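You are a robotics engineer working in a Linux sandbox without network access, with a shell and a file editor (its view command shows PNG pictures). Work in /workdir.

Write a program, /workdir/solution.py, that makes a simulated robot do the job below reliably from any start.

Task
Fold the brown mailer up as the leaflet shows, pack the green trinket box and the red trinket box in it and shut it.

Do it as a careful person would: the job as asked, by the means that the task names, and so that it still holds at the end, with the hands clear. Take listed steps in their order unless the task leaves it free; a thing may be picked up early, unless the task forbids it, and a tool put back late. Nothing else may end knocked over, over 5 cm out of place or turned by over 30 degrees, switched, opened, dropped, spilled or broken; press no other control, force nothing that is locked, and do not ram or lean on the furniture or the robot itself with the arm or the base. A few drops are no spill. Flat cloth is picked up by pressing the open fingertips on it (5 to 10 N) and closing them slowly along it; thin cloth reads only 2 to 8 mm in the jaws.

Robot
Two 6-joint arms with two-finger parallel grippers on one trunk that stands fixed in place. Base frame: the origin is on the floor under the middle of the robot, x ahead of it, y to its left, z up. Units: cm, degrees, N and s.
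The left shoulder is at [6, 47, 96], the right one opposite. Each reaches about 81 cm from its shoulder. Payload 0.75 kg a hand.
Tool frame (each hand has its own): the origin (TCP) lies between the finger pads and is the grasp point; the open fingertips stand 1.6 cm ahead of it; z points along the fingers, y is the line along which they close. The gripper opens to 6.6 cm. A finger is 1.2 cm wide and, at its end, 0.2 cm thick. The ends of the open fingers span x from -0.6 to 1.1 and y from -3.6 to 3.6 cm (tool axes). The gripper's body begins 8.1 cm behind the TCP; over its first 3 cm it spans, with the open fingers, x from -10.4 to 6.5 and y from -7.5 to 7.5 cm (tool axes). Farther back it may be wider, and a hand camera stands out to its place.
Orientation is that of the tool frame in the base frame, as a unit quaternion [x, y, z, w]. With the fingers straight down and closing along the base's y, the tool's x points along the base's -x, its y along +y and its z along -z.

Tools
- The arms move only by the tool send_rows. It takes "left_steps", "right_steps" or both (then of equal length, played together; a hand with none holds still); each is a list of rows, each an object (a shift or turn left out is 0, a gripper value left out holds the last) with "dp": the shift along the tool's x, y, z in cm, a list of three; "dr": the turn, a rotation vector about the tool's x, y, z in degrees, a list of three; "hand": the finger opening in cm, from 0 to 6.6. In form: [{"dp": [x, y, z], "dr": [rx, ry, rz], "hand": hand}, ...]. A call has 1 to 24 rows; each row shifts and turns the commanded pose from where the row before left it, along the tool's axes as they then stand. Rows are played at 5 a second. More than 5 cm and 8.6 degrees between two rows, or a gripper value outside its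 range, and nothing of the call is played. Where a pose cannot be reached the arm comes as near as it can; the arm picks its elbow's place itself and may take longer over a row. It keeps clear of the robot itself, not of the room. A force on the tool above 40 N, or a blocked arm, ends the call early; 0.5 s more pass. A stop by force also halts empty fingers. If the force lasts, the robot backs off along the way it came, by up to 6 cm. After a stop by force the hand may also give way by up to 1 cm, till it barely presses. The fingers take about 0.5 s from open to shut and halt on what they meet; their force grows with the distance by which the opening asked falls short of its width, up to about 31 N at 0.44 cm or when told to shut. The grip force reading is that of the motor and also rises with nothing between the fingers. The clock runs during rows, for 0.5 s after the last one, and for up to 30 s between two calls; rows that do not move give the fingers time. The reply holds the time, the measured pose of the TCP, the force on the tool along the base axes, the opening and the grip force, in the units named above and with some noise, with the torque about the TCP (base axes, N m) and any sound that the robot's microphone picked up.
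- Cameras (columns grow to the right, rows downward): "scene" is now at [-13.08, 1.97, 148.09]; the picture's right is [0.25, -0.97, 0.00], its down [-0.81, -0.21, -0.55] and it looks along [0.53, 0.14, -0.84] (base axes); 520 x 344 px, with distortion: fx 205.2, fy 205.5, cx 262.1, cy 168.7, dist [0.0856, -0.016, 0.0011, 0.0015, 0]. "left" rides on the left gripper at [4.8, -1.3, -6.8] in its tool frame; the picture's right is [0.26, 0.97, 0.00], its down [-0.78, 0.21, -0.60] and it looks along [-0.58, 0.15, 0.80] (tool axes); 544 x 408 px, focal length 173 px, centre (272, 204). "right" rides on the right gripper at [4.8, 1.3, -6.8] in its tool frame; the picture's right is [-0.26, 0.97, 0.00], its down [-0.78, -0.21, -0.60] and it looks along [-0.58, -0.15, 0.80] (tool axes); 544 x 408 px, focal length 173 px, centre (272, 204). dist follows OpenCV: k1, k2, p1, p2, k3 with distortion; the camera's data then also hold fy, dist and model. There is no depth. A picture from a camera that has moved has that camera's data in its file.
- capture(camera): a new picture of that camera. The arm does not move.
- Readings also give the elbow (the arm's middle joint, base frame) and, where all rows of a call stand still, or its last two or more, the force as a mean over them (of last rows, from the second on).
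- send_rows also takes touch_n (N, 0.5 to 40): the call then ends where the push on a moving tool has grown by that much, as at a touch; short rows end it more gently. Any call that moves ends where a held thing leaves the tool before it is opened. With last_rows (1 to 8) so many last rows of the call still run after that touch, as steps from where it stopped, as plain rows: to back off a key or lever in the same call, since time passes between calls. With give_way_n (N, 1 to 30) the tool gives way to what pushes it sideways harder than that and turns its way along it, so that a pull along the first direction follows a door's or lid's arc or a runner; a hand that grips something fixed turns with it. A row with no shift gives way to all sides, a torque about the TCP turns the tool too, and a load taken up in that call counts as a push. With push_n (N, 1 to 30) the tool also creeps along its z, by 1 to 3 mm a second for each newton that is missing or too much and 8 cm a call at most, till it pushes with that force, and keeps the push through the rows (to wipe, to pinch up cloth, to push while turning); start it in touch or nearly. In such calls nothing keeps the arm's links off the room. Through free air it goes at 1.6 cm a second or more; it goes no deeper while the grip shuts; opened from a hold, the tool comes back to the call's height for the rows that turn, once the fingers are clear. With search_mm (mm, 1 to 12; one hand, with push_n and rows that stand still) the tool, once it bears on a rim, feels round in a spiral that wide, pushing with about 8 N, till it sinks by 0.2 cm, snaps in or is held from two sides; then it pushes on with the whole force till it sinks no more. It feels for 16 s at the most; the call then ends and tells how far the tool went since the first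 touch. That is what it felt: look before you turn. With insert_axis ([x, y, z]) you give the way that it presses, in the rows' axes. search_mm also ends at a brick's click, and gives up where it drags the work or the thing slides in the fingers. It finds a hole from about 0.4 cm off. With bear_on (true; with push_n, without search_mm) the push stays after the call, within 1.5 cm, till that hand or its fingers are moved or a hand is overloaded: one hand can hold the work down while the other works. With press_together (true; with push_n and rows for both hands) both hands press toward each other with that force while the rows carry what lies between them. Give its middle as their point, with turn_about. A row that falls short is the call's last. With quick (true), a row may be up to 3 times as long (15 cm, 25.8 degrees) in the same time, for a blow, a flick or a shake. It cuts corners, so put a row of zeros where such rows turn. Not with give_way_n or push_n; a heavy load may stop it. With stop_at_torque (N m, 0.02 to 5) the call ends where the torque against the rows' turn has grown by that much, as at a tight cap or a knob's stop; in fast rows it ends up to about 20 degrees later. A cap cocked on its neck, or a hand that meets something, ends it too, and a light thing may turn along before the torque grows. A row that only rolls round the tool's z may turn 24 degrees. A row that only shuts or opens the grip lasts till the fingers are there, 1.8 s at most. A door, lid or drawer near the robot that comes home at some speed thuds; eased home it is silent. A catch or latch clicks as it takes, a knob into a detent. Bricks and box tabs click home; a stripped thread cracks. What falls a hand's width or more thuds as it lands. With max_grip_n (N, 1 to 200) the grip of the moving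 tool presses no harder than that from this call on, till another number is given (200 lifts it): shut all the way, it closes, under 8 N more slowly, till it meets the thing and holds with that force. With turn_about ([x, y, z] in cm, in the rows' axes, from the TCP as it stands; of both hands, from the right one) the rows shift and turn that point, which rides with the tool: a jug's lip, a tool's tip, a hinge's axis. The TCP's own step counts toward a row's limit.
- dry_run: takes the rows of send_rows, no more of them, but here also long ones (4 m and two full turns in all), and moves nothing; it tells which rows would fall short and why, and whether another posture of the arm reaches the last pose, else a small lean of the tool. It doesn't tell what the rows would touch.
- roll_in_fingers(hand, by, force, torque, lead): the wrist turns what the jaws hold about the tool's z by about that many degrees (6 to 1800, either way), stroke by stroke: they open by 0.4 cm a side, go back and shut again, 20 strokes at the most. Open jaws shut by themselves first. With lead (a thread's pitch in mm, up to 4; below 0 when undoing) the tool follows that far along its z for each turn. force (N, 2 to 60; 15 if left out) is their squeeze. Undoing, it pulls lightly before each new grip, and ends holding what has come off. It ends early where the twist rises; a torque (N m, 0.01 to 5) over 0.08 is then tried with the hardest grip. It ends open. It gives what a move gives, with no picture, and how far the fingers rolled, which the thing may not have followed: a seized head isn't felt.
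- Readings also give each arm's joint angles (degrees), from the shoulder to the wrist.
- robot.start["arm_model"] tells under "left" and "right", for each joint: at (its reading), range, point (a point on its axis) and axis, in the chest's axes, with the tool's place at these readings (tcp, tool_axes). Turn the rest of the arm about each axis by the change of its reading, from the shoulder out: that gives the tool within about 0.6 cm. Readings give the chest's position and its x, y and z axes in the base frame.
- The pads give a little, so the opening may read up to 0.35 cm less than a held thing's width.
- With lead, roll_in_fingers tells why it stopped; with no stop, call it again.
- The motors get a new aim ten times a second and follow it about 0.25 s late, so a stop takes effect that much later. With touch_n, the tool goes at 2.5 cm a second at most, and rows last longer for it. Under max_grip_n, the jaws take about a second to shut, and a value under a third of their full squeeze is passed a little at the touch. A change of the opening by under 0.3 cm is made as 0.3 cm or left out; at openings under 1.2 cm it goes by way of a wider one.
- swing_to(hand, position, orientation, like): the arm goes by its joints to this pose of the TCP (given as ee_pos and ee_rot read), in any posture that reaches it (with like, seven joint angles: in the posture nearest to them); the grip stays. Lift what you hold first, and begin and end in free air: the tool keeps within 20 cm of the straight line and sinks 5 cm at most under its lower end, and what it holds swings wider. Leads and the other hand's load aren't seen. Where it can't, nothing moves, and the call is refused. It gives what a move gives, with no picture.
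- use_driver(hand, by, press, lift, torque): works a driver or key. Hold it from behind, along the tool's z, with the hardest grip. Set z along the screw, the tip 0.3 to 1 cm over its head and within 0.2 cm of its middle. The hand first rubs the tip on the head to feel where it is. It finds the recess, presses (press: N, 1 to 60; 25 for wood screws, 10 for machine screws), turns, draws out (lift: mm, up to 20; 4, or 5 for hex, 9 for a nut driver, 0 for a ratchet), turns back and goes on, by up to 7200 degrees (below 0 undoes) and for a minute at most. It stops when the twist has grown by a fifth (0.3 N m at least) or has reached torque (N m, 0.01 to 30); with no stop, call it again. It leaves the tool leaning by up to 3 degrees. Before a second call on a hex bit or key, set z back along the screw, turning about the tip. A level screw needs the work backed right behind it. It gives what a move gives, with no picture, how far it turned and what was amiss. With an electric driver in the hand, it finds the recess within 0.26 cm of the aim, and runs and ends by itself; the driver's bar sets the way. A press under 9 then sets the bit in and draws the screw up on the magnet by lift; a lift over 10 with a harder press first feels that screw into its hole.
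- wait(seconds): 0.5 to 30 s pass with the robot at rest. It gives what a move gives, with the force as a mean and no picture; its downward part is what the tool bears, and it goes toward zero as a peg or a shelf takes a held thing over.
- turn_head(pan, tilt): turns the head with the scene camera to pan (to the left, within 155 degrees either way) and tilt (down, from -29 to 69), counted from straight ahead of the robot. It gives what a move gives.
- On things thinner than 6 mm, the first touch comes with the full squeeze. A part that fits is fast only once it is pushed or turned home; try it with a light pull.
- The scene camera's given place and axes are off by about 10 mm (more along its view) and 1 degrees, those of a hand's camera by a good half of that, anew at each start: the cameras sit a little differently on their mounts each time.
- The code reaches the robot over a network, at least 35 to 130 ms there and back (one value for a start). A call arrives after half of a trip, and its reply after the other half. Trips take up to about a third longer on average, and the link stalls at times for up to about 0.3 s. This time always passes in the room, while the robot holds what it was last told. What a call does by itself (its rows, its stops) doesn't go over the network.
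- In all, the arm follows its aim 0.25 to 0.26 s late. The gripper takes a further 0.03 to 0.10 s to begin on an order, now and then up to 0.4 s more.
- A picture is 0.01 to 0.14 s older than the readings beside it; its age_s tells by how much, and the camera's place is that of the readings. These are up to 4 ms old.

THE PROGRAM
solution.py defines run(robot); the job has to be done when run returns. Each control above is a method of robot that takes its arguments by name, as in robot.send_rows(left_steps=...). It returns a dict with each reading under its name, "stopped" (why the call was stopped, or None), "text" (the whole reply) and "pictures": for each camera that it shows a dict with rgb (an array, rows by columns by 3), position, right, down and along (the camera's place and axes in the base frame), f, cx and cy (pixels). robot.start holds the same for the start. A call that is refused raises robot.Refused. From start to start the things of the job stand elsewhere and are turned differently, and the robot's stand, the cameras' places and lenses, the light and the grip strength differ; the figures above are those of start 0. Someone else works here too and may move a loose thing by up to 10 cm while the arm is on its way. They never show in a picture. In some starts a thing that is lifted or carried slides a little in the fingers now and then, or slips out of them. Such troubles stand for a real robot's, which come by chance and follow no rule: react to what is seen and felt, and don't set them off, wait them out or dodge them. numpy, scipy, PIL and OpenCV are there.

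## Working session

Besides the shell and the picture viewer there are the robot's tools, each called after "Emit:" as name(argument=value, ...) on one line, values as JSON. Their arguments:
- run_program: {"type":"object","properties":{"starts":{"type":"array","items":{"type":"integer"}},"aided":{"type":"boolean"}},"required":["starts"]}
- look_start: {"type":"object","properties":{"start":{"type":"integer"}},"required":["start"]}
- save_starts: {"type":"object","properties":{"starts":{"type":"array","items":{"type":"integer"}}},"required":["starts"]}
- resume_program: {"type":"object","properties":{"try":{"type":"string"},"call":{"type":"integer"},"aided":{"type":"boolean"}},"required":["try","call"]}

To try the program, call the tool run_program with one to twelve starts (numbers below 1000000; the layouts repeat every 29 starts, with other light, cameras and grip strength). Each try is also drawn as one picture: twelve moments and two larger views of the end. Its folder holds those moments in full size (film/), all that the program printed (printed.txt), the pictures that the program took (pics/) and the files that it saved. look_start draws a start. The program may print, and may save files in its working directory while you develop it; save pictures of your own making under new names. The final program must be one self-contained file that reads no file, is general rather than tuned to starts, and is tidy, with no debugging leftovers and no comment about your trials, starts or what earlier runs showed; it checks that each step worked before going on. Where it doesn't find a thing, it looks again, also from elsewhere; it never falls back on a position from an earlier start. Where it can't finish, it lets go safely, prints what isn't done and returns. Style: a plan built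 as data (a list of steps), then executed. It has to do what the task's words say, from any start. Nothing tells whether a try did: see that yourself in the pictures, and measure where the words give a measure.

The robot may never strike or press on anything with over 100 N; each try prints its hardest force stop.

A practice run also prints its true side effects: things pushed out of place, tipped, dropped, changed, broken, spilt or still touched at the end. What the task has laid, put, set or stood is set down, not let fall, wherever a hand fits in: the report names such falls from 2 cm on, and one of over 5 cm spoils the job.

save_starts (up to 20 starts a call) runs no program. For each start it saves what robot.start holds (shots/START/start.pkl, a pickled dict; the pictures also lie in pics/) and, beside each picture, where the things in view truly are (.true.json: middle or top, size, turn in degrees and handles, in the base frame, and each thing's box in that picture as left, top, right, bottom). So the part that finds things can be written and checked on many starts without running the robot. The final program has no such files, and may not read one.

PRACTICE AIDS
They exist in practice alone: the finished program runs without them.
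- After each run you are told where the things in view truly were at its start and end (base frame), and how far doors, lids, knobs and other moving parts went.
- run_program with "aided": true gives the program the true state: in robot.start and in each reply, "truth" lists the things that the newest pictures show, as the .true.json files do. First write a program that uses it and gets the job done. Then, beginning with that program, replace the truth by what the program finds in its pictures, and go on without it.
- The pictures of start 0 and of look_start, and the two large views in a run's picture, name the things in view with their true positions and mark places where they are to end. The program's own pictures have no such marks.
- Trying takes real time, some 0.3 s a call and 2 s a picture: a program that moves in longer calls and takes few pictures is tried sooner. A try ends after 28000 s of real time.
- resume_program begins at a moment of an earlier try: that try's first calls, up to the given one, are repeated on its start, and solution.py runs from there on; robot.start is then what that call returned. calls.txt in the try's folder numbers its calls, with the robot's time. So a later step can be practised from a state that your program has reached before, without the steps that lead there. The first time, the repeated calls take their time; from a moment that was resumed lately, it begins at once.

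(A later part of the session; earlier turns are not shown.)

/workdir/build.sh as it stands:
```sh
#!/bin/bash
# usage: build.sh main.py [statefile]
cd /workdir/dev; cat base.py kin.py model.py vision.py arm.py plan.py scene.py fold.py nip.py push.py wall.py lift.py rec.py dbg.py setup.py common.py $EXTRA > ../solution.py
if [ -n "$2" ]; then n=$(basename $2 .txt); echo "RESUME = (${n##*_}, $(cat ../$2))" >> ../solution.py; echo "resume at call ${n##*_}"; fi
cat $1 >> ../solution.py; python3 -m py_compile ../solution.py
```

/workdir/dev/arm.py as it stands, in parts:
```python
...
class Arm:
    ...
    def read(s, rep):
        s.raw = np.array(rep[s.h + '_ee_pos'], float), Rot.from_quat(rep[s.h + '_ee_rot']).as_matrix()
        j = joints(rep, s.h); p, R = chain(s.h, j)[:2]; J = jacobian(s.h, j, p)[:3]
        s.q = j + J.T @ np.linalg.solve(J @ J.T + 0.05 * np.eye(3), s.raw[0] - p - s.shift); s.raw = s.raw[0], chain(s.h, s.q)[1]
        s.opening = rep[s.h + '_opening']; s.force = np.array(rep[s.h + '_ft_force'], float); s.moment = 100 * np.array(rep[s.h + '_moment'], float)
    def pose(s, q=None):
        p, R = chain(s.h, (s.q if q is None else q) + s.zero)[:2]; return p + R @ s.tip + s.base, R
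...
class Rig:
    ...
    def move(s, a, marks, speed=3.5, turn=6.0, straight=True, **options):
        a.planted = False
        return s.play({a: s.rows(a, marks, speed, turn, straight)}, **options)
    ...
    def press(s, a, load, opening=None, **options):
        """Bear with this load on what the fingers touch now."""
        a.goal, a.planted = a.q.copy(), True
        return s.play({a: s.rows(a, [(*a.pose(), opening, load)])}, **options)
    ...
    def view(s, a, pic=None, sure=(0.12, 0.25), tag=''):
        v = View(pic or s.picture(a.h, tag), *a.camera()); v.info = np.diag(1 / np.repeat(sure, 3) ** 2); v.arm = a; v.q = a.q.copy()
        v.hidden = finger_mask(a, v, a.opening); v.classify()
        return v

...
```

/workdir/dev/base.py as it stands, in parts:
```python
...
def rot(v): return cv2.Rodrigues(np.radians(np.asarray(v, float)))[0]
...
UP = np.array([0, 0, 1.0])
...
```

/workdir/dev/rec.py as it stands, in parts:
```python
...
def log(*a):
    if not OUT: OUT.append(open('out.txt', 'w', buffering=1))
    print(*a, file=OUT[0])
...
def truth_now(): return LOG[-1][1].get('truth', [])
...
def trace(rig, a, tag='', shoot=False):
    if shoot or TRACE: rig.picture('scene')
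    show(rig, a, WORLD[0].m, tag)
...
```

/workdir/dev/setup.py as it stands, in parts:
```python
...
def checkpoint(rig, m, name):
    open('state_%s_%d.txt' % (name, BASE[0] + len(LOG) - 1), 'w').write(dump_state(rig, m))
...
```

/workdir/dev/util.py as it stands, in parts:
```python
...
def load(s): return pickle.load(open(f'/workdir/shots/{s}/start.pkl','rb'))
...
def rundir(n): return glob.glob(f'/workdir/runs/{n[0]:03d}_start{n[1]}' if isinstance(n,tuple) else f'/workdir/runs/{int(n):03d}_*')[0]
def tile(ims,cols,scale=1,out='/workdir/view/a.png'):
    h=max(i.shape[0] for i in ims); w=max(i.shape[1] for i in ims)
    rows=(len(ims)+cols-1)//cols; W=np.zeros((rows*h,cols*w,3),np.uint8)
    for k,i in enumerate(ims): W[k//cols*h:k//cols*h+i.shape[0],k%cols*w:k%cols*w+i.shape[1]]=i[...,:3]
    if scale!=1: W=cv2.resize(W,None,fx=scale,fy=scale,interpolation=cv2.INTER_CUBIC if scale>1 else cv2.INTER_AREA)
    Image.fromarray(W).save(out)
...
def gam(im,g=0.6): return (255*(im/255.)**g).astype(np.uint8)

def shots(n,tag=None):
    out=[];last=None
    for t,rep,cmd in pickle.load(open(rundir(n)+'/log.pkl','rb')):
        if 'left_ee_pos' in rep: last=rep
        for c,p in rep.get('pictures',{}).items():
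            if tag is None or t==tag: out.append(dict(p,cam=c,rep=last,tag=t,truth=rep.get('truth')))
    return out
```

```bash
cd /workdir && cat dev/rec.py dev/dbg.py dev/setup.py dev/common.py dev/lib.py dev/util.py dev/e14.py dev/e15.py dev/e16.py dev/kin.py dev/nip.py
```

```text
import pickle
np.set_printoptions(precision=2, suppress=True, linewidth=200)
LOG = []; OUT = []
def log(*a):
    if not OUT: OUT.append(open('out.txt', 'w', buffering=1))
    print(*a, file=OUT[0])
HEARD = []
def record(rig, rep, tag):
    HEARD.extend(l for l in rep.get('text', '').split('\n') if any(x in l.lower() for x in ('sound', 'hear', 'click', 'thud')))
    LOG.append((tag, {k: v for k, v in rep.items() if k != 'text'}, {a.h: {k: (v.copy() if hasattr(v, 'copy') else v) for k, v in a.__dict__.items()} for a in rig.arms}))
def save_log(): pickle.dump(LOG, open('log.pkl', 'wb'))
SHORT = {'front wall': 'F', 'back wall': 'B', 'lid': 'L', 'tuck flap': 'T'}
for _s in ('left', 'right'):
    for _n, _a in [('front ear', 'fe'), ('back ear', 'be'), ('outer wall', 'o'), ('wall top', 't'), ('inner wall', 'i'), ('lid wing', 'w')]:
        SHORT[_s + ' ' + _n] = _s[0] + _a
def truth_now(): return LOG[-1][1].get('truth', [])
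SEEN = {}
def angles(full=False):
    T = {t['name'].replace('brown mailer', '').strip() or 'floor': t for t in truth_now()}
    new = {SHORT[n]: t['now'] for n, t in sorted(T.items()) if n in SHORT and abs(t['now'] - (0 if full else SEEN.get(SHORT[n], 0))) > 1.4}; SEEN.update(new)
    s = ' '.join('%s=%.0f' % x for x in new.items())
    if 'floor' in T:
        f = T['floor']; x = np.r_[f['centre'][:2], f['yaw'] / 8, f['tilt'] / 8]
        if full or abs(x - SEEN.get('floor', 0)).max() > 0.12: SEEN['floor'] = x; s += ' |%s %.0f' % (fmt(f['centre'][:2]), f['yaw']) + (' t%d' % f['tilt'] if f['tilt'] else '')
    return s
def fmt(v, k=1): return ' '.join('%.*f' % (k, round(x, k) + 0.0) for x in v)
def show(rig, a, m, tag=''):
    p, R = a.pose(); g, G = a.pose(a.goal); o = m.pos * [1, 1, 0] + TABLE_Z * UP
    log('%s %s%d [%s] e[%s] F[%s] o%.1f g%.0f' % (tag, a.h[0], BASE[0] + len(LOG) - 1, fmt((p - o) @ m.R), fmt((p - g) @ m.R * 10, 0), fmt(a.force @ m.R, 0), a.opening, rig.last[a.h + '_grip_force']), angles(), *HEARD); HEARD.clear()
def trace(rig, a, tag='', shoot=False):
    if shoot or TRACE: rig.picture('scene')
    show(rig, a, WORLD[0].m, tag)
TRACE = []

def overlay(v, m, k=2):
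    im = cv2.resize(v.rgb, None, fx=k, fy=k, interpolation=cv2.INTER_CUBIC)
    ix, u, n, behind = outline(v, m.frames())
    for p, bh in zip(u, behind): cv2.circle(im, tuple(np.round((p + .5) * k - .5).astype(int).tolist()), 1, (0, 0, 255) if bh else (255, 0, 0), -1)
    return im
def true_mailer(truth, m=None):
    T = {t['name'].replace('brown mailer', '').strip() or 'floor': t for t in truth}
    m = Mailer([0, 0, 0], np.eye(3)) if m is None else m.copy()
    if 'floor' in T: m.pos = np.r_[T['floor']['centre'][:2], TABLE_Z + THICK / 2]; m.R = Rz(T['floor']['yaw'])
    for n, t in T.items():
        if n in SHORT: m[SHORT[n]] = t['now']
    if 'floor' in T and T['floor']['tilt'] == 0:
        fl = [(np.array(t['centre'][:2]), n) for n, t in T.items() if n in SHORT and not np.any(abs(m.ang[LINEAGE[IDX[SHORT[n]]]]) > 1)]
        if len(fl) > 3:
            CEN = dict(F=(0, -8.3), B=(0, 8.3), L=(0, 16.44), T=(0, 24.2), rfe=(10.46, -8.17), rbe=(10.46, 8.17), ro=(11, 0), rt=(13.98, 0), ri=(16.9, 0), rw=(9.13, 16.55))
            CEN.update({'l' + k[1:]: (-x, y) for k, (x, y) in list(CEN.items()) if k[0] == 'r'})
            A = np.array([complex(*CEN[SHORT[n]]) for p, n in fl] + [0]); B = np.array([complex(*p) for p, n in fl] + [complex(*m.pos[:2])])
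            r = ((B - B.mean()) * np.conj(A - A.mean())).sum(); r /= abs(r); c = B.mean() - r * A.mean()
            m.pos[:2] = c.real, c.imag; m.R = Rz(np.degrees(np.angle(r)))
    return m
def leaflet_box(a, b):
    a, b = np.r_[a, TABLE_Z], np.r_[b, TABLE_Z]; x = unit(b - a); back = np.cross(UP, x); up = back * sind(30) + UP * cosd(30); n = np.cross(x, up)
    return (a + b) / 2 + up * 16 - n * 8, np.column_stack([x, up, n]), np.array([21.5, 16, 8])
def true_things(world):
    T = {t['name']: t for t in truth_now()}
    for n in ('green', 'red'):
        t = T.get(n + ' trinket box')
        if t: world.things[n] = np.array(t['centre']), Rz(t['yaw']), np.array(t['size']) / 2
def fake_rig(run, call=0):
    class Robot: start = pickle.load(open(rundir(run) + '/log.pkl', 'rb'))[call][1]
    return Rig(Robot)
def logged_views(run, tag=None):
    """Hand-camera views of a run, rebuilt offline: (call, view, truth)."""
    out = []
    for i, (t, rep, arms) in enumerate(pickle.load(open(rundir(run) + '/log.pkl', 'rb'))):
        if 'left_ee_pos' in rep or (tag is not None and t != tag): continue
        for h, pic in rep.get('pictures', {}).items():
            if h == 'scene': continue
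            a = Arm(h); a.__dict__.update(arms[h]); out.append((i, Rig.view(None, a, pic), rep.get('truth'))); out[-1][1].tag = t
    return out
TRUE0 = []
def truth_update(rig, world, shoot=True):
    """Angles from the truth; the place from how the truth has changed."""
    if shoot: rig.picture('scene')
    t = true_mailer(truth_now(), TRUE0[-1] if TRUE0 else None); m = world.m.copy(); m.ang = t.ang.copy()
    if TRUE0: m.pos = m.pos + t.pos - TRUE0[-1].pos; m.R = t.R @ TRUE0[-1].R.T @ m.R
    TRUE0.append(t); world.m = m
    return m
def why(w, options, other=None, top=3):
    out = []; fails = {}
    for cost, a, make, *_ in options:
        marks = make(); qs = marks and postures(a, marks)
        if not qs:
            for i, k in enumerate(marks or []):
                q = a.solve(k.p, k.R); bad = 'far' if q is None else ','.join('q%d' % j for j in range(6) if not LIMITS[j, 0] <= q[j] <= LIMITS[j, 1])
                if bad: fails[a.h[0] + str(i) + bad] = fails.get(a.h[0] + str(i) + bad, 0) + 1; break
            continue
        names = ['table'] + (['hand', 'arm'] if other else []) + ['card'] + list(w.things)
        G = [(g, i, n) for i, (k, q) in enumerate(zip(marks, qs)) for n, g in zip(names, w.gaps(a, q, k.opening, cloud_of(k.m), k.touch, other))]
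        g, i, n = min(G)
        if n == 'card':
            k = marks[i]; X, own = cloud_of(k.m); f, b = hand_gaps((X - k.p) @ k.R, k.opening); f = np.where([NAMES[j] in k.touch for j in own], 9, f - 0.4); b = b - 0.9
            n = ('finger-' + NAMES[own[f.argmin()]]) if f.min() < b.min() else 'body-' + NAMES[own[b.argmin()]]
        out.append((-min(g, 0.3) * 10 + cost + max(map(strain, qs)), '%s c%.1f s%.1f gap %.2f mark %d %s z[%s] x[%s]' % (a.h, cost, max(map(strain, qs)), g, i, n, fmt(marks[1].R[:, 2] @ w.m.R), fmt(marks[1].R[:, 0] @ w.m.R))))
    log('  ', len(out), 'reachable;', fails)
    for _, s in sorted(out)[:top]: log('   ', s)

def stance(h, p, lean, swing, spin):
    """Tool axes at p: leaning away from the shoulder, swung to the left of that, and spun about the fingers."""
    d = np.asarray(p) - SH[h]
    return Rz(math.degrees(math.atan2(d[1], d[0]))) @ rot([swing, -lean, 0]) @ np.diag([-1.0, 1, -1]) @ Rz(spin)
def park(rig, a):
    p = np.array([33, 30 * -SIGN[a.h], 104.0]); rig.move(a, [(p, stance(a.h, p, 10, 0, 0))], straight=False)
def setup(rig, m):
    for a in rig.arms[::-1]:
        q = a.q.copy(); p, R = chain(a.h, q)[:2]
        if q[0] < 0: q[5] += 20 - q[0]; q[0] = 20
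        else: q = ik(a.h, p + [0, 0, 2], R)
        rig.swing(a, q); log('swing', a.h, a.q - q)
    views = []
    for a in rig.arms:
        park(rig, rig.other(a)); s = SIGN[a.h]; shots = []
        for k, (lean, swing, spin, high) in enumerate(((10, 0, 0, 16), (35, -20, 60, 11), (20, 20, 110, 14), (40, 5, 10, 9), (25, 22, -60, 12), (15, -22, -110, 13))):
            for extra in range(0, 45, 5):
                R = stance(a.h, m.pos, lean + extra, s * swing, s * spin); C = R @ a.cam_R
                look = unit(C[:, 2] - 0.45 * C[:, 1]); look = unit(look + np.array([0, 0, -1.0]))
                p = m.pos + m.R @ [0, 3, 0] - look * (high + 6) / -look[2] - R @ (a.cam_p - TIP)
                p[2] = max(p[2], TABLE_Z + 9); p[0] = max(p[0], 30); p[:2] -= max(0, p[:2] @ [0.7, 0.7] - 44) * np.array([0.7, 0.7]); q = a.solve(p, R)
                if q is not None and q[1] < 64 and q[4] > 18: break
            else: continue
            rig.move(a, [(p, R, (6.6, 4.0)[k % 2])], straight=False); log('free', a.h, a.q - a.goal, a.side); rig.settle(a, 0.3, 1)
            shots.append((a.opening, rig.view(a, tag='cal')))
        find_mount(a, shots)
        for o, v in shots: v.hidden = finger_mask(a, v, o); v.classify()
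        views += [v for o, v in shots]
    m, good = calibrate(rig, m, views); log(good)
    return m
def dump_state(rig, m):
    return repr(({a.h: {k: np.asarray(getattr(a, k)).tolist() for k in ('zero', 'base', 'tip', 'cam_p', 'cam_R', 'sag', 'side', 'load', 'goal')} | {'cmd': [x.tolist() for x in a.cmd]} for a in rig.arms}, m.pos.tolist(), m.R.tolist(), m.ang.tolist()))
def checkpoint(rig, m, name):
    open('state_%s_%d.txt' % (name, BASE[0] + len(LOG) - 1), 'w').write(dump_state(rig, m))
BASE = [0]
def restore(rig):
    BASE[0], (arms, pos, R, ang) = RESUME
    for a in rig.arms:
        for k, v in arms[a.h].items(): setattr(a, k, tuple(np.array(x) for x in v) if k == 'cmd' else np.array(v))
    return Mailer(pos, R, ang)
def look(rig, w, a=None):
    truth_update(rig, w); log('  =>', angles(True))
    if a: rig.view(a, tag='t')
def begin(robot):
    rig = Rig(robot); m = restore(rig); w = World(m); WORLD.append(w); truth_update(rig, w); true_things(w); w.things['leaflet'] = leaflet_box((36.9, 46.2), (75, 28.5))
    return rig, w
def run(robot):
    try: main(*begin(robot))
    finally: save_log()
def offline(state, run=None):
    class Robot: start = load(4)
    rig = Rig(Robot); global RESUME; RESUME = 0, eval(open('/workdir/runs/' + state).read()); m = restore(rig)
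    for a in rig.arms: a.q = a.goal.copy()
    w = World(m); w.things['leaflet'] = leaflet_box((36.9, 46.2), (75, 28.5)); return rig, w
import sys; sys.path.insert(0,'/workdir/dev')
from util import *
for f in ('base','kin','model','vision','arm','plan','scene','fold','nip','push','wall','lift','rec','dbg','setup','common'): exec(compile(open(f'/workdir/dev/{f}.py').read(),f,'exec'))
OUT.append(sys.stdout)
import pickle,json,numpy as np,cv2
from PIL import Image
def load(s): return pickle.load(open(f'/workdir/shots/{s}/start.pkl','rb'))
def truth(s):
    T={}
    for c in ['scene','left','right']:
        for t in json.load(open(f'/workdir/shots/{s}/pics/000_{c}.true.json'))['things']: T[t['name']]=t
    return T
def proj(p,X):
    X=np.asarray(X,float)-p['position']; x=X@p['right'];y=X@p['down'];z=X@p['along']
    z=np.where(z>1e-3,z,1e-3);x=x/z;y=y/z
    if 'dist' in p:
        k1,k2,p1,p2,k3=p['dist']; r=x*x+y*y; f=1+k1*r+k2*r*r+k3*r**3
        f=np.where(r>4,100,f)
        x,y=x*f+2*p1*x*y+p2*(r+2*x*x),y*f+p1*(r+2*y*y)+2*p2*x*y
    return np.stack([p['cx']+p['f']*x,p['cy']+p.get('fy',p['f'])*y],-1)
def top(p,z,x0,x1,y0,y1,s):
    X,Y=np.meshgrid(np.arange(x1,x0,-1/s),np.arange(y1,y0,-1/s),indexing='ij')
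    uv=proj(p,np.stack([X,Y,0*X+z],-1)).astype(np.float32)
    return cv2.remap(p['rgb'],uv[...,0],uv[...,1],cv2.INTER_LINEAR)
import glob
def rundir(n): return glob.glob(f'/workdir/runs/{n[0]:03d}_start{n[1]}' if isinstance(n,tuple) else f'/workdir/runs/{int(n):03d}_*')[0]
def tile(ims,cols,scale=1,out='/workdir/view/a.png'):
    h=max(i.shape[0] for i in ims); w=max(i.shape[1] for i in ims)
    rows=(len(ims)+cols-1)//cols; W=np.zeros((rows*h,cols*w,3),np.uint8)
    for k,i in enumerate(ims): W[k//cols*h:k//cols*h+i.shape[0],k%cols*w:k%cols*w+i.shape[1]]=i[...,:3]
    if scale!=1: W=cv2.resize(W,None,fx=scale,fy=scale,interpolation=cv2.INTER_CUBIC if scale>1 else cv2.INTER_AREA)
    Image.fromarray(W).save(out)
def rpic(f):
    p={k:(np.array(v) if isinstance(v,list) else v) for k,v in json.load(open(f[:-4]+'.json')).items()}; p['rgb']=np.array(Image.open(f).convert('RGB')); p['name']=f.split('/')[-1][:-4]; return p
def pics(n): return [rpic(f) for f in sorted(glob.glob(rundir(n)+'/pics/*.png'))]
def gam(im,g=0.6): return (255*(im/255.)**g).astype(np.uint8)

def shots(n,tag=None):
    out=[];last=None
    for t,rep,cmd in pickle.load(open(rundir(n)+'/log.pkl','rb')):
        if 'left_ee_pos' in rep: last=rep
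        for c,p in rep.get('pictures',{}).items():
            if tag is None or t==tag: out.append(dict(p,cam=c,rep=last,tag=t,truth=rep.get('truth')))
    return out
def main(rig, w):
    a, b = rig.left, rig.right; P = np.array([36, 8, 88.0])
    C = frame(unit([0.15, 1, -0.02]), y=UP); eye = P + [0, 0, 9.6] - 22 * C[:, 2]; R = frame(unit([0.15, 1, 0.5]), y=UP) @ b.cam_R.T; p = eye - R @ (b.cam_p - TIP)
    for x in rig.arms: park(rig, x)
    rig.move(b, [(p, R, 6.6)], straight=False); rig.settle(b); y0 = np.cross(UP, C[:, 2])
    for spin, o in ((0, 6.6), (0, 0), (90, 0), (180, 3.0)):
        rig.move(a, [(P, Rz(spin - 90) @ frame(-UP, y=C[:, 2] * [1, 1, 0]), o)], straight=False); rig.settle(a); rig.grip(a, o); rig.view(b, tag='h')
def main(rig, w):
    roll_side(rig, w, 'r'); checkpoint(rig, w.m, 'r')
def main(rig, w):
    a, b = rig.right, rig.left; b.planted = True; d = -w.m.R[:, 0]
    def tr(tag): trace(rig, a, tag, True); log('    ', [l for l in rig.last['text'].split('\n') if 'ound' in l or 'click' in l])
    for g in (31, 12, 6):
        rig.press(a, 0 * UP, 1.6); rig.press(a, 0 * UP, 0, max_grip_n=g); tr('grip %d' % g)
        for f in (10, 20, 30):
            p, R = a.pose(); rig.move(a, [(p - 0.2 * UP, R, None, -f * UP)], speed=0.2); tr('down %d' % f)
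        rig.view(a, tag='t')
        withdraw(rig, a, opening=1.8); withdraw(rig, a, 1.0 * UP); tr('up')
    withdraw(rig, a, opening=4); rig.grip(a, 4); tr('open')

SIGN = {'left': -1.0, 'right': 1.0}
R_TOOL = np.array([[0, 0, 1.], [0, 1, 0], [-1, 0, 0]])
UPPER, BEND, FORE, HAND = 30.594, 11.31, 30.0, 19.97
def _r(ax, a):
    c, s = math.cos(math.radians(a)), math.sin(math.radians(a))
    if ax == 0: return np.array([[1, 0, 0], [0, c, -s], [0, s, c]])
    if ax == 1: return np.array([[c, 0, s], [0, 1, 0], [-s, 0, c]])
    return np.array([[c, -s, 0], [s, c, 0], [0, 0, 1]])
def chain(h, q):
    s = SIGN[h]; A = _r(2, s * q[0]); B = A @ _r(1, q[1] + BEND); C = A @ _r(1, q[1] + q[2] - 90)
    D = C @ _r(0, s * q[3]); E = D @ _r(1, q[4]); F = E @ _r(0, s * q[5])
    el = SH[h] + UPPER * B[:, 2]; wr = el + FORE * C[:, 0]; p = wr + HAND * E[:, 0]
    axes = np.array([s * A[:, 2], A[:, 1], A[:, 1], s * C[:, 0], D[:, 1], s * E[:, 0]])
    return p, F @ R_TOOL, axes, np.array([SH[h], SH[h], el, wr, wr, wr])
def ik(h, p, R):
    s = SIGN[h]; w = np.asarray(p) - HAND * R[:, 2] - SH[h]; r = math.hypot(w[0], w[1]); d = math.hypot(r, w[2])
    c = (d * d - UPPER ** 2 - FORE ** 2) / (2 * UPPER * FORE)
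    if abs(c) > 1: return None
    e = math.acos(c); a = math.atan2(r, w[2]) - math.atan2(FORE * math.sin(e), UPPER + FORE * math.cos(e))
    head = math.degrees(math.atan2(w[1], w[0])); q1 = math.degrees(a) - BEND; q2 = math.degrees(e) + BEND
    W = (_r(2, head) @ _r(1, q1 + q2 - 90)).T @ R @ R_TOOL.T
    return np.array([s * head, q1, q2, s * math.degrees(math.atan2(W[1, 0], -W[2, 0])), math.degrees(math.acos(max(-1, min(1, W[0, 0])))), s * math.degrees(math.atan2(W[0, 1], W[0, 2]))])
def joints(rep, h):
    j = rep[h + '_joint angles']; return np.array(j[:2] + j[3:], float)

def toe(R, d, opening):
    """The lowest point of the fingertip that is farther along d, from between the fingertips."""
    y = np.sign(R[:, 1] @ d); P = np.array([[x, y * (opening / 2 + t), 0.1] for x in (-0.55, 0.55) for t in (0, 0.2)]) @ R.T
    return np.r_[P[::2].mean(0)[:2], P[:, 2].min()]
def tilt_of(R, d): return math.degrees(math.atan2(-R[2, 1], R[:, 1] @ d) if R[:, 1] @ d > 0 else math.atan2(R[2, 1], -R[:, 1] @ d))
def on_toe(f, d, R, opening, force=0.0, moment=0.0, hand=None):
    off = toe(R, d, opening); return f - off, R, hand, wrench(-force * UP, off, moment * np.cross(UP, d))
def rock(rig, a, d, tilt, force, moment, keep=None):
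    """Tilt the hand about its front fingertip, which stays pressed down. Ends early if the jaws shut to under keep."""
    e = np.cross(UP, d)
    for _ in range(6):
        p, R = a.pose(); left = tilt - tilt_of(R, d)
        if abs(left) < 1.5: break
        step = np.clip(left, -19, 19); n = math.ceil(abs(step) / 4.8); f = p + toe(R, d, a.opening); a.goal = a.q.copy()
        rig.move(a, [on_toe(f, d, rot(e * step * (i + 1) / n) @ R, a.opening, force, moment) for i in range(n)])
        trace(rig, a, 'rock %.1f' % tilt_of(a.pose()[1], d))
        if keep is not None and a.opening < keep: return False
    return True
def stand(rig, a, f, d, R, opening, force):
    """Set both fingertips down, the front one at f, and share the force between them."""
    e = np.cross(UP, d); p = f - toe(R, d, opening); turn = -0.4
    rig.move(a, [(p + 0.7 * UP, R)], speed=0.8); rig.settle(a)
    for _ in range(5):
        rig.move(a, [(p - 0.1 * UP, rot(turn * e) @ R, None, -force * UP)], speed=0.3); lever = -(a.moment @ e) / force
        trace(rig, a, 'stand %.1f lever %.1f' % (tilt_of(a.pose()[1], d), lever))
        if -0.8 < lever < 2.2: break
        turn += np.clip(0.09 * (0.8 - lever), -0.5, 0.5)
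def steepest(opening): return min(55, 45 + 2 * opening)
def jaws(rig, a, d, opening, force, moment, step=0.5, **options):
    """Open or shut the jaws while the front fingertip stays pressed down where it is."""
    p, R = a.pose(); f = p + toe(R, d, a.opening); a.goal = a.q.copy(); n = math.ceil(abs(opening - a.opening) / step + 0.01)
    eased = lambda o: rot(np.cross(UP, d) * min(0, steepest(o) - tilt_of(R, d))) @ R
    rig.move(a, [on_toe(f, d, eased(o), o, force, moment, o) for o in np.linspace(a.opening, opening, n + 1)[1:]], **options); trace(rig, a, 'jaws', True)

FLAPS = {'F': ((0, 1), 5.65, 5.32, (-2.6, 2.6, -4.5, 4.5)), 'be': ((1, 0), 8.0, 5.35, (7.9,)), 'i': ((1, 0), 14.3, 5.27, (0.0, -0.8, 0.8))}
def nip_options(rig, m, name, behind, ends):
    """Strokes that take a flap by its edge, with the other fingertip behind its crease, and tilt it up."""
    _, crease, reach, spots = FLAPS[name if name == 'F' else name[1:]]; sx = -1 if name[0] == 'l' else 1; rest = m[name]
    d = m.R[:, 1] if name == 'F' else -sx * m.R[:, 0]; e = np.cross(UP, d); opening = min(6.55, reach * cosd(rest) + behind + 0.5 + 0.008 * rest)
    touch = (name, PANELS[name][0], 'floor', name[0] + 'o', 'table')
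    def make(f, R):
        at = lambda tilt, o, s, lift=0.0, touch=touch: Mark(f - toe(rot(tilt * e) @ R, d, o) + lift * UP, rot(tilt * e) @ R, o, s, touch)
        marks = [at(0, opening, m, 2.2 + reach * sind(rest), ()), at(0, opening, m), at(28, opening - 0.5, m.copy(**{name: rest + 28})), at(52, opening - 0.5, m.copy(**{name: rest + 52}))]
        return marks + [at(steepest(o), o, m.copy(**{name: angle})) for o, angle in ends]
    for k, y in enumerate(spots):
        f = m.at('floor', *((y, behind - crease) if name == 'F' else (sx * (crease - behind), y)), THICK / 2)
        for a in rig.arms:
            for side in (0, 8, -8, 16, -16, 24, -24):
                for flip in (1, -1):
                    yield 0.1 * k + (side / 14) ** 2, a, lambda f=f, R=rot(side * d) @ frame(-UP, y=flip * d): make(f, R)
def make_room(rig, w, a, marks):
    """Take the other arm away if it stands in the way of these marks."""
    b = rig.other(a); taken = sweep(a, [(a.solve(k.p, k.R), k.opening) for k in marks])
    if w.room(b, b.q, b.opening, cloud_of(w.m), (), taken) < 3: stand_by(rig, w, b)
def stand_by(rig, w, a):
    p = np.array([31, 46 * -SIGN[a.h] - 6, 103.0]); travel(rig, w, a, a.solve(p, stance(a.h, p, 5, 0, 0)), a.opening)
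def choose(w, options, what):
    found = best_strokes(w, list(options), limit=9)
    if not found: raise Trouble('no room to ' + what)
    cost, a, marks, gap = found[0]; choose.cost = cost; QUIET or log('plan', what, a.h, 'cost %.2f gap %.2f' % (cost, gap), 'z', marks[1].R[:, 2] @ w.m.R, 'x', marks[1].R[:, 0] @ w.m.R)
    return a, marks
def nip(rig, w, name, behind, over=False):
    m = w.m; a, marks = choose(w, nip_options(rig, m, name, behind, [(2.5, 125), (1.0, 150)] if over else []), 'nip ' + name); make_room(rig, w, a, marks)
    d = m.R[:, 1] if name == 'F' else m.R[:, 0] * (1 if name[0] == 'l' else -1); e = np.cross(UP, d); k = marks[1]; R, o = k.R, k.opening; f = k.p + toe(R, d, o); flat = m[name] < 12
    M = CREASE[name[-1]] * 25; go_to(rig, w, a, marks[0])
    if flat: R = rot(-2.5 * e) @ R; stand(rig, a, f, d, R, o, 18)
    else:
        rig.move(a, [on_toe(f + 0.7 * UP, d, R, o)], speed=1.2); rig.settle(a); rig.move(a, [on_toe(f - 0.1 * UP, d, R, o, 18)], speed=0.3); trace(rig, a, 'land')
    for _ in range(2):
        p, R = a.pose(); f = p + toe(R, d, a.opening); a.goal = a.q.copy(); o = a.opening - 0.6
        load = wrench(-20 * UP, 0.8 * d) if flat else on_toe(f, d, R, o, 20, 0)[3]
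        rig.play({a: [(a.solve(*on_toe(f, d, R, a.opening + (o - a.opening) * t)[:2]), 0, load) for t in (0.3, 0.65, 1)]}, max_grip_n=20 if flat else 14); trace(rig, a, 'shut')
        if rig.last[a.h + '_grip_force'] > 11: break
    held = rock(rig, a, d, 55, 18, 0.8 * M, a.opening - 0.6); trace(rig, a, 'top', True)
    if over:
        for o in (4.5, 3.2, 2.0, 1.0, 0.0):
            if o < a.opening: jaws(rig, a, d, o, 24, M, max_grip_n=200)
        trace(rig, a, 'over', True); jaws(rig, a, d, 3.0, 18, 0.5 * M, 0.7)
    jaws(rig, a, d, 6.6, 12, 0, 0.7); p, R = a.pose(); a.goal = a.q.copy()
    rig.move(a, [(p + 0.1 * UP, R), (p - 2.5 * R[:, 2], R), (p - 3 * R[:, 2] + 4 * UP, R)], speed=1.5); look(rig, w, a)
```

```bash
cd /workdir && cat runs/039_start4/out.txt | cut -c1-220; ls runs/039_start4 runs/039_start4/pics | head -60
```

```text
plan roll r right cost 4.38 gaps 0.87 -0.16 z [-0.34  0.14 -0.93] x [0.05 0.99 0.13] hold [-8.    2.39  1.74] [ 0.    0.47 -0.88]
grip l526 [-8.2 5.8 3.8] e[-1 -1 0] F[-4 -4 2] o0.2 g33 B=27 lbe=89 lfe=92 rfe=93 ri=5 ro=31 rt=32 |37.0 3.9 -86
follow x[0 0 0] l528 [-8.1 5.8 3.8] e[-1 0 -1] F[-1 0 19] o0.2 g33  |37.0 3.9 -85
follow x[0 0 0] l530 [-8.2 5.3 3.8] e[-2 2 0] F[4 6 10] o0.2 g33 B=34 F=88
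follow x[1 0 0] l532 [-8.2 4.8 3.7] e[-2 3 0] F[4 7 9] o0.2 g33 B=41
follow x[1 0 0] l534 [-8.3 4.3 3.5] e[-3 4 2] F[3 8 11] o0.2 g32 B=47 |37.0 3.8 -84
follow x[2 -1 -1] l536 [-8.3 3.8 3.3] e[-3 6 4] F[2 5 12] o0.2 g33 B=54
follow x[2 -1 -2] l538 [-8.3 2.8 2.5] e[-3 0 0] F[-1 3 14] o0.2 g33 B=73
follow x[3 -1 -3] l540 [-8.3 2.1 1.3] e[-3 -3 -6] F[4 5 18] o0.2 g33 B=92
replan roll cost 2.08 gap 0.30 z [-0.34  0.14 -0.93]
hold l545 [-8.2 2.5 1.7] e[-3 -4 -1] F[0 -1 2] o0.2 g33 B=86 lfe=90 |36.8 4.0 -84
follow x[0 0 0] r554 [18.2 -1.4 5.6] e[-1 1 1] F[3 -3 1] o5.5 g0  |36.9 4.1 -85
follow x[0 0 0] r556 [15.0 -1.4 7.5] e[0 1 1] F[4 -4 0] o5.5 g0 ro=47 rt=36
follow x[0 -1 0] r558 [9.8 -2.0 8.2] e[-6 -5 2] F[4 -4 1] o5.5 g0 lbe=92 rbe=92 ri=8 ro=72 rt=46 |36.5 4.3 -88
follow x[2 0 -1] r560 [7.9 -1.6 7.0] e[-2 -1 0] F[4 -2 2] o5.5 g0 ri=12 ro=78 rt=61
follow x[2 0 -1] r562 [5.8 -1.8 5.7] e[-4 -3 -1] F[7 -4 4] o4.6 g1 ro=90 rt=68
follow x[3 0 0] r564 [5.8 -1.7 5.1] e[-3 -2 0] F[2 -1 7] o4.6 g2 rbe=93 ri=13 rt=76
follow x[4 0 0] r566 [6.1 -1.8 3.7] e[0 -3 -5] F[0 -1 3] o4.6 g1 ro=88 rt=98
follow x[4 0 2] r568 [6.3 -1.6 3.0] e[0 -1 -2] F[0 0 5] o4.6 g1 rbe=92 ri=24
follow x[4 0 3] r570 [7.0 -1.6 1.9] e[4 -1 -6] F[2 -2 3] o3.7 g1 rbe=90 rfe=90 ri=49 |36.6 4.1 -87
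follow x[3 0 4] r572 [7.4 -1.5 1.6] e[2 0 -4] F[0 -3 3] o2.7 g1 lbe=91 ri=61
follow x[3 0 4] r574 [7.5 -1.1 1.8] e[-1 4 0] F[0 -1 1] o2.2 g19 lbe=88 |36.9 3.8 -85
follow x[3 -1 4] r576 [7.6 -1.1 2.2] e[-4 4 5] F[0 -1 1] o2.1 g32 lo=2 ri=64 |36.9 3.7 -85 t2
pinch r578 [7.6 -1.1 2.2] e[-3 4 4] F[-3 1 1] o2.2 g8  |36.9 3.6 -84 t2
open r582 [7.5 -1.1 2.2] e[-1 0 1] F[1 -2 1] o3.0 g1 ri=56 rt=95 |37.1 3.8 -83
  => B=45 F=88 lbe=88 lfe=90 rfe=89 ri=34 ro=50 rt=56 |37.1 4.2 -84
runs/039_start4:
calls.txt
film
film.png
log.pkl
out.txt
pics
printed.txt
solution.py
state_half_560.txt
state_held_552.txt
state_pinch_579.txt
state_r_588.txt
state_rolled_583.txt
state_shut_576.txt

runs/039_start4/pics:
571_right.json
571_right.png
572_scene.json
572_scene.png
582_scene.json
582_scene.png
584_scene.json
584_scene.png
586_scene.json
586_scene.png
588_scene.json
588_scene.png
590_scene.json
590_scene.png
592_scene.json
592_scene.png
594_scene.json
594_scene.png
596_scene.json
596_scene.png
601_scene.json
601_scene.png
610_scene.json
610_scene.png
612_scene.json
612_scene.png
614_scene.json
614_scene.png
616_scene.json
616_scene.png
618_scene.json
618_scene.png
620_scene.json
620_scene.png
622_scene.json
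622_scene.png
624_scene.json
624_scene.png
626_scene.json
626_scene.png
628_scene.json
628_scene.png
630_scene.json
```

```bash
cd /workdir && sed -n 12,38p dev/push.py; cat runs/039_start4/printed.txt | head -30; python3 - <<'E'
exec(open('/workdir/dev/lib.py').read())
S=shots(39)
for t in S[-2]['truth']: print({k:v for k,v in t.items() if k!='box'})
E
```

```text
    return p - A[:, 2] * (P[on, 2].max(initial=0) + THICK / 2), A[:, 2]
def braced(b, load): return [(b.goal, None, np.r_[-0.6 * load[:2], b.load[2]])]
def brace(rig, b, load): rig.play({b: braced(b, load)})
def follow(rig, a, marks, each=1, speed=0.8, most=10.0, extra=None, holder=None, **options):
    """Go through the marks; where the hand lags, it pushes harder, by up to most newtons. The holder leans against the push."""
    extra = np.zeros(3) if extra is None else extra; a.planted = False
    for i in range(0, len(marks), each):
        part = marks[i:i + each]; steps = []
        for k in part:
            start = steps[-1] if steps else (*a.pose(a.goal), a.opening, wrench(a.load)); n = math.ceil(abs(k.opening - start[2]) / 0.6 - 0.3) if k.opening is not None else 0
            load = wrench(k.load) + wrench(extra); turn = rv(k.R @ start[1].T)
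            steps += [(start[0] + (k.p - start[0]) * t, rot(turn * t) @ start[1], start[2] + (k.opening - start[2]) * t, start[3] + (load - start[3]) * t) for t in np.arange(1, n) / max(n, 1)]
            steps.append((k.p, k.R, k.opening, load))
        plans = {a: rig.rows(a, steps, speed)}
        if holder: plans[holder] = [braced(holder, load)[0] for _, _, load in plans[a]]
        rig.play(plans, **options); trace(rig, a, 'follow x[%s]' % fmt(extra @ WORLD[0].m.R, 0), True)
        J = jacobian(a.h, a.q)[:3] * 180 / math.pi; soft = J @ (J.T / np.degrees(STIFF)[:, None]) / 100
        extra = extra + 0.6 * np.linalg.solve(soft + 0.05 * np.eye(3), part[-1].p - a.pose()[0]); extra *= min(1, most / (np.linalg.norm(extra) + 1e-9))
    return extra
def withdraw(rig, a, *shifts, opening=None):
    p, R = a.pose(); a.goal = a.q.copy(); rig.move(a, [(p, R, opening)] + [(p + s, R) for s in shifts], speed=1.5)

def carry(rig, w, pos, yaw):
    """Slide the mailer to another place by its front wall."""
    m = w.m; turn = yaw - m.yaw; shapes = [Mailer(m.pos + (np.r_[pos, m.pos[2]] - m.pos) * t, Rz(turn * t) @ m.R, m.ang) for t in np.linspace(0, 1, 5)]
    def make(x, side, flip):
        A = lambda s: s.frames()[0][IDX['F']]; R = lambda s: A(s) @ rot([0, 0, side]) @ frame([0, 1, 0], y=[0, 0, flip]); at = lambda s: s.at('F', x, -9.0)
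{'name': 'brown mailer', 'centre': [37.1, 4.2, 74.1], 'size': [16.6, 11.3, 0.3], 'yaw': -84.0, 'tilt': 0, 'foot_top_z': [74.0, 74.3]}
{'name': 'brown mailer inside', 'top': [37.5, 4.3, 74.3], 'size': [12.2, 8.6], 'yaw': -84.0}
{'name': 'brown mailer right inner wall', 'centre': [38.1, -5.3, 80.5], 'handles': [[37.9, -3.9, 81.7]], 'moves': 'turns', 'axis': [-0.99, -0.1, 0.0], 'pivot': [38.3, -7.2, 78.9], 'now': 34.3, 'shut_open': [90.0, 0.0]}
{'name': 'brown mailer left front ear', 'centre': [33.0, 11.9, 76.8], 'handles': [[35.0, 12.1, 76.4]], 'moves': 'turns', 'axis': [0.04, 0.0, -1.0], 'pivot': [30.6, 11.6, 76.9], 'now': 89.8, 'shut_open': [90.0, 0.0]}
{'name': 'brown mailer right wall top', 'centre': [38.3, -7.3, 78.5], 'moves': 'turns', 'axis': [-0.99, -0.1, 0.0], 'pivot': [38.3, -7.4, 78.2], 'now': 56.0, 'shut_open': [90.0, 0.0]}
{'name': 'brown mailer right front ear', 'centre': [34.6, -4.1, 76.8], 'handles': [[36.6, -3.9, 76.4]], 'moves': 'turns', 'axis': [-0.04, 0.0, 1.0], 'pivot': [32.2, -4.3, 76.9], 'now': 89.1, 'shut_open': [90.0, 0.0]}
{'name': 'brown mailer left back ear', 'centre': [41.9, 12.9, 77.7], 'handles': [[40.3, 12.8, 78.8]], 'moves': 'turns', 'axis': [0.7, 0.07, 0.71], 'pivot': [43.8, 13.0, 76.1], 'now': 87.9, 'shut_open': [90.0, 0.0]}
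{'name': 'brown mailer right outer wall', 'centre': [38.1, -5.8, 76.2], 'moves': 'turns', 'axis': [-0.99, -0.1, 0.0], 'pivot': [37.9, -4.0, 74.1], 'now': 49.9, 'shut_open': [90.0, 0.0]}
{'name': 'brown mailer left outer wall', 'centre': [36.0, 15.2, 74.2], 'moves': 'turns', 'axis': [0.99, 0.1, 0.0], 'pivot': [36.3, 12.5, 74.1], 'now': 0.6, 'shut_open': [90.0, 0.0]}
{'name': 'brown mailer left wall top', 'centre': [35.7, 18.2, 74.2], 'moves': 'turns', 'axis': [0.99, 0.1, 0.0], 'pivot': [35.7, 17.8, 74.2], 'now': -0.0, 'shut_open': [90.0, 0.0]}
{'name': 'brown mailer front wall', 'centre': [31.4, 3.7, 76.8], 'moves': 'turns', 'axis': [-0.1, 0.99, 0.0], 'pivot': [31.5, 3.7, 74.1], 'now': 87.9, 'shut_open': [90.0, 0.0]}
{'name': 'brown mailer left inner wall', 'centre': [35.4, 21.1, 74.2], 'handles': [[35.2, 22.9, 74.3]], 'moves': 'turns', 'axis': [0.99, 0.1, 0.0], 'pivot': [35.7, 18.5, 74.2], 'now': -0.0, 'shut_open': [90.0, 0.0]}
{'name': 'brown mailer back wall', 'centre': [44.6, 5.0, 76.0], 'moves': 'turns', 'axis': [0.1, -0.99, 0.0], 'pivot': [42.7, 4.8, 74.1], 'now': 45.1, 'shut_open': [90.0, 0.0]}
{'name': 'brown mailer left lid wing', 'centre': [49.4, 14.7, 81.9], 'handles': [[50.1, 16.4, 82.8]], 'moves': 'turns', 'axis': [0.7, 0.07, 0.71], 'pivot': [49.4, 12.7, 81.7], 'now': 0.2, 'shut_open': [90.0, 0.0]}
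{'name': 'brown mailer lid', 'centre': [50.3, 5.6, 81.8], 'moves': 'turns', 'axis': [0.1, -0.99, 0.0], 'pivot': [46.4, 5.2, 77.9], 'now': 0.3, 'shut_open': [90.0, 0.0]}
{'name': 'brown mailer right lid wing', 'centre': [51.3, -3.5, 81.9], 'handles': [[52.3, -5.1, 82.8]], 'moves': 'turns', 'axis': [-0.7, -0.07, -0.71], 'pivot': [50.9, -1.6, 81.7], 'now': 1.1, 'shut_open': [90.0, 0.0]}
```

```bash
cd /workdir && python3 - <<'E'
exec(open('/workdir/dev/lib.py').read())
S=shots(39,'t')
tile([gam(s['rgb']) for s in S],2,1.5)
E
```

```text
(no output)
```

View /workdir/view/a.png

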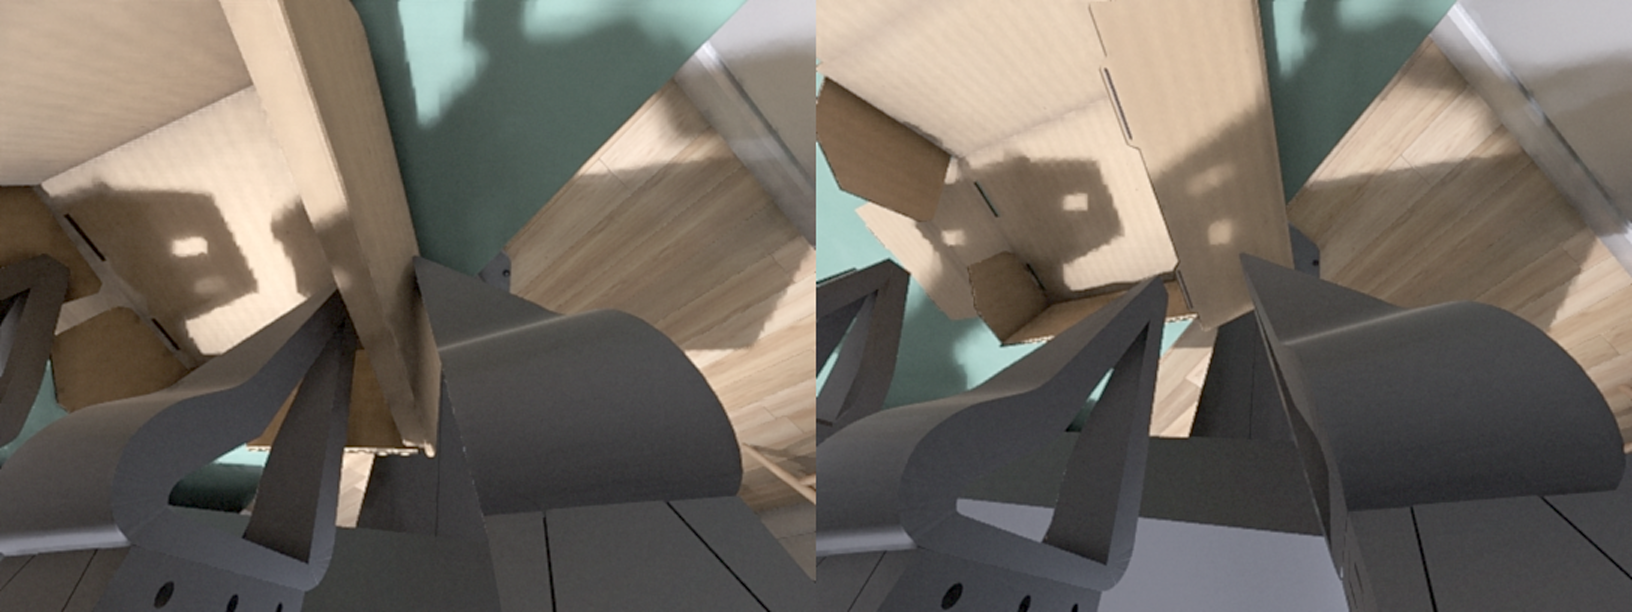

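```bash
cd /workdir && cat > dev/e16.py <<'E'
def main(rig, w):
    a, b = rig.right, rig.left; b.planted = True; e = w.m.R[:, 1]
    def tr(tag): trace(rig, a, tag, True); T = {t['name'][13:]: t for t in truth_now()}; log('      ', [T['right ' + n]['now'] for n in ('outer wall', 'wall top', 'inner wall') if 'right ' + n in T])
    rig.press(a, 0 * UP, 0, max_grip_n=200); tr('start'); p, R = a.pose(); p = p - 0.4 * UP
    for lean in (0, 4, 8, 12, 16, 20):
        rig.move(a, [(p, rot(lean * e) @ R, None, -3 * UP)], speed=0.3); tr('lean %d' % lean)
    checkpoint(rig, w.m, 'lean'); rig.view(a, tag='t'); p, _ = a.pose()
    for lean in (10, 0, -6):
        rig.move(a, [(p, rot(lean * e) @ R, None, -6 * UP)], speed=0.3); tr('lean %d' % lean)
    for o in (1.3, 1.7, 2.5): rig.press(a, 0 * UP, o); tr('open')
    rig.view(a, tag='t')
E
./build.sh e16.py runs/039_start4/state_shut_576.txt
```

```text
resume at call 576
```

Emit:
resume_program(try="039_start4", call=576, aided=true)

```text
start 4: the program ran to its end; ended at 590 s after 29 calls; force stops 0; side effects: parcel left back ear is still touched; picture: runs/040_start4/film.png
truly, at the start (base frame, cm): brown mailer middle [36.8, 13.6, 74.1], turned -76.0 degrees; green trinket box middle [57.3, -11.4, 75.7], turned 76.0 degrees; brown mailer inside top [37.2, 13.7, 74.3], turned -76.0 degrees; red trinket box middle [59.2, -4.3, 75.7], turned 76.0 degrees; brown mailer front wall middle [28.8, 11.6, 74.1], turned to 0.0 degrees (shut 90.0, open 0.0); brown mailer left front ear middle [26.4, 21.8, 74.1], turned to -0.0 degrees (shut 90.0, open 0.0); brown mailer left outer wall middle [34.2, 24.3, 74.1], turned to -0.0 degrees (shut 90.0, open 0.0); brown mailer left wall top middle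 [33.5, 27.2, 74.1], turned to 0.0 degrees (shut 90.0, open 0.0); brown mailer left inner wall middle [32.8, 30.0, 74.1], turned to 0.0 degrees (shut 90.0, open 0.0); brown mailer back wall middle [44.9, 15.6, 74.1], turned to -0.0 degrees (shut 90.0, open 0.0); brown mailer left back ear middle [42.3, 25.7, 74.1], turned to 0.0 degrees (shut 90.0, open 0.0); brown mailer right front ear middle [31.4, 1.5, 74.1], turned to -0.0 degrees (shut 90.0, open 0.0); brown mailer right outer wall middle [39.5, 2.9, 74.1], turned to -0.0 degrees (shut 90.0, open 0.0); brown mailer right wall top middle [40.2, 0.0, 74.1], turned to 0.0 degrees (shut 90.0, open 0.0); brown mailer right back ear middle [47.3, 5.4, 74.1], turned to 0.0 degrees (shut 90.0, open 0.0); brown mailer lid middle [52.8, 17.5, 74.1], turned to -0.0 degrees (shut 90.0, open 0.0)
truly, at the end (base frame, cm): brown mailer middle [37.3, 4.3, 74.3], turned -84.0 degrees; green trinket box middle [57.3, -11.4, 75.7], turned 76.0 degrees; brown mailer inside top [37.7, 4.4, 74.4], turned -84.0 degrees; red trinket box middle [59.2, -4.3, 75.7], turned 76.0 degrees; brown mailer right inner wall middle [38.0, -3.3, 77.1], turned to 102.2 degrees (shut 90.0, open 0.0); brown mailer right outer wall middle [38.1, -4.0, 76.9], turned to 89.6 degrees (shut 90.0, open 0.0); brown mailer right front ear middle [34.8, -4.0, 76.8], turned to 89.5 degrees (shut 90.0, open 0.0); brown mailer left back ear middle [39.9, 12.7, 77.1], turned to 89.2 degrees (shut 90.0, open 0.0); brown mailer right wall top middle [38.0, -3.7, 79.7], turned to 76.8 degrees (shut 90.0, open 0.0); brown mailer left outer wall middle [36.2, 15.3, 74.3], turned to 0.9 degrees (shut 90.0, open 0.0); brown mailer left front ear middle [33.2, 12.0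, 76.8], turned to 89.8 degrees (shut 90.0, open 0.0); brown mailer left wall top middle [35.9, 18.3, 74.4], turned to 0.0 degrees (shut 90.0, open 0.0); brown mailer front wall middle [31.5, 3.8, 76.8], turned to 87.5 degrees (shut 90.0, open 0.0); brown mailer back wall middle [43.1, 4.9, 77.1], turned to 84.8 degrees (shut 90.0, open 0.0); brown mailer left lid wing middle [42.8, 14.0, 85.3], turned to 0.2 degrees (shut 90.0, open 0.0); brown mailer left inner wall middle [35.7, 21.2, 74.4], turned to -0.0 degrees (shut 90.0, open 0.0)
truly, parts that move: brown mailer front wall turns from 90 (shut) to 0 (open) degrees: 0 at the start, 0 to 88.1 on the way, 87.5 at the end; brown mailer left front ear turns from 90 (shut) to 0 (open) degrees: -0 at the start, -0 to 92 on the way, 89.8 at the end; brown mailer left outer wall turns from 90 (shut) to 0 (open) degrees: -0 at the start, -0 to 2.1 on the way, 0.9 at the end; brown mailer left wall top turns from 90 (shut) to 0 (open) degrees: 0 at the start, 0 to 0 on the way, 0 at the end; brown mailer left inner wall turns from 90 (shut) to 0 (open) degrees: 0 at the start, 0 to 0 on the way, -0 at the end; brown mailer back wall turns from 90 (shut) to 0 (open) degrees: -0 at the start, -0 to 92.5 on the way, 84.8 at the end; brown mailer left back ear turns from 90 (shut) to 0 (open) degrees: 0 at the start, 0 to 93 on the way, 89.2 at the end; brown mailer right front ear turns from 90 (shut) to 0 (open) degrees: -0 at the start, -0 to 92.9 on the way, 89.5 at the end
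```

```bash
cd /workdir && cat runs/040_start4/out.txt | cut -c1-220
```

```text
start r579 [7.5 -1.0 2.3] e[0 1 1] F[1 -1 0] o2.1 g30 B=86 F=88 lbe=88 lfe=90 lo=2 rbe=89 rfe=89 ri=67 ro=89 rt=94 |37.0 3.8 -84 t2
       [88.8, 94.2, 66.9]
lean 0 r581 [7.5 -0.9 1.8] e[-1 0 -1] F[1 -1 3] o2.0 g27 ri=71 rt=92 |37.1 3.9 -84
       [88.8, 91.5, 70.8]
lean 4 r583 [7.6 -0.8 1.8] e[0 2 -1] F[-4 2 -2] o1.5 g33 ri=95 rt=76 |37.2 4.1 -84
       [89.0, 75.9, 94.8]
lean 8 r585 [7.6 -0.8 1.8] e[1 2 -1] F[-5 4 2] o1.3 g29 ri=105 rt=70 |37.2 4.1 -84 t1
       [89.5, 69.8, 105.4]
lean 12 r587 [7.6 -0.7 1.8] e[0 2 0] F[-5 5 2] o1.5 g33 ri=107 rt=64
       [89.4, 64.3, 107.4]
lean 16 r589 [7.5 -0.7 1.9] e[-1 2 0] F[-4 3 0] o1.8 g33 rt=60
       [89.1, 60.4, 107.5]
lean 20 r591 [7.4 -0.7 1.9] e[-1 3 0] F[-7 4 0] o2.0 g33 ri=111 rt=54 |37.2 4.1 -84 t2
       [89.0, 53.6, 110.6]
lean 10 r594 [7.6 -0.7 1.8] e[2 0 -1] F[4 -4 10] o1.4 g31 ri=102 rt=72 |37.3 4.2 -85 t2
       [89.3, 72.2, 101.5]
lean 0 r596 [7.6 -0.6 1.7] e[1 1 -2] F[3 -2 5] o1.2 g24 ri=104 |37.3 4.3 -85 t1
       [89.5, 70.9, 104.2]
lean -6 r598 [7.7 -0.6 1.6] e[2 1 -3] F[4 -2 6] o0.8 g33 ri=107 ro=90 |37.3 4.3 -84 t1
       [90.2, 73.5, 106.7]
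open r600 [7.7 -0.6 1.5] e[0 0 -1] F[3 -3 1] o1.3 g0 B=85 ri=103 rt=76
       [89.6, 76.2, 102.8]
open r602 [7.7 -0.5 1.7] e[-1 1 2] F[3 -3 1] o1.7 g0 
       [89.6, 76.5, 102.5]
open r604 [7.6 -0.5 1.7] e[0 0 0] F[3 -3 0] o2.5 g0 
       [89.6, 76.8, 102.2]
```

```bash
cd /workdir
python3 - <<'E'
exec(open('/workdir/dev/lib.py').read())
S=shots(40,'t')
tile([gam(s['rgb']) for s in S],2,1.5)
L=pickle.load(open(rundir(40)+'/log.pkl','rb'))
ks=set()
for t,rep,a in L: ks|=set(rep)
print(ks)
E
tail -5 runs/040_start4/calls.txt
```

```text
{'stopped', "right joints allow a turn about the tool's z of", 'right_grip_force', 'right_moment', 'right_ee_rot', 'left_ft_force', 'right_elbow', 'chest position', 'arm_model', 'left_moment', 'pictures', 'left_elbow', 'left_opening', 'clock', 'left_ee_rot', 'left_grip_force', 'left_joint angles', 'chest axes', 'right_ee_pos', 'right_joint angles', 'right_opening', 'right_ft_force', 'head pan, tilt', 'truth', 'left_ee_pos', 'taken'}
601 588.1 s send_rows
602 588.2 s capture
603 589.5 s send_rows
604 589.6 s capture
605 589.7 s capture
```

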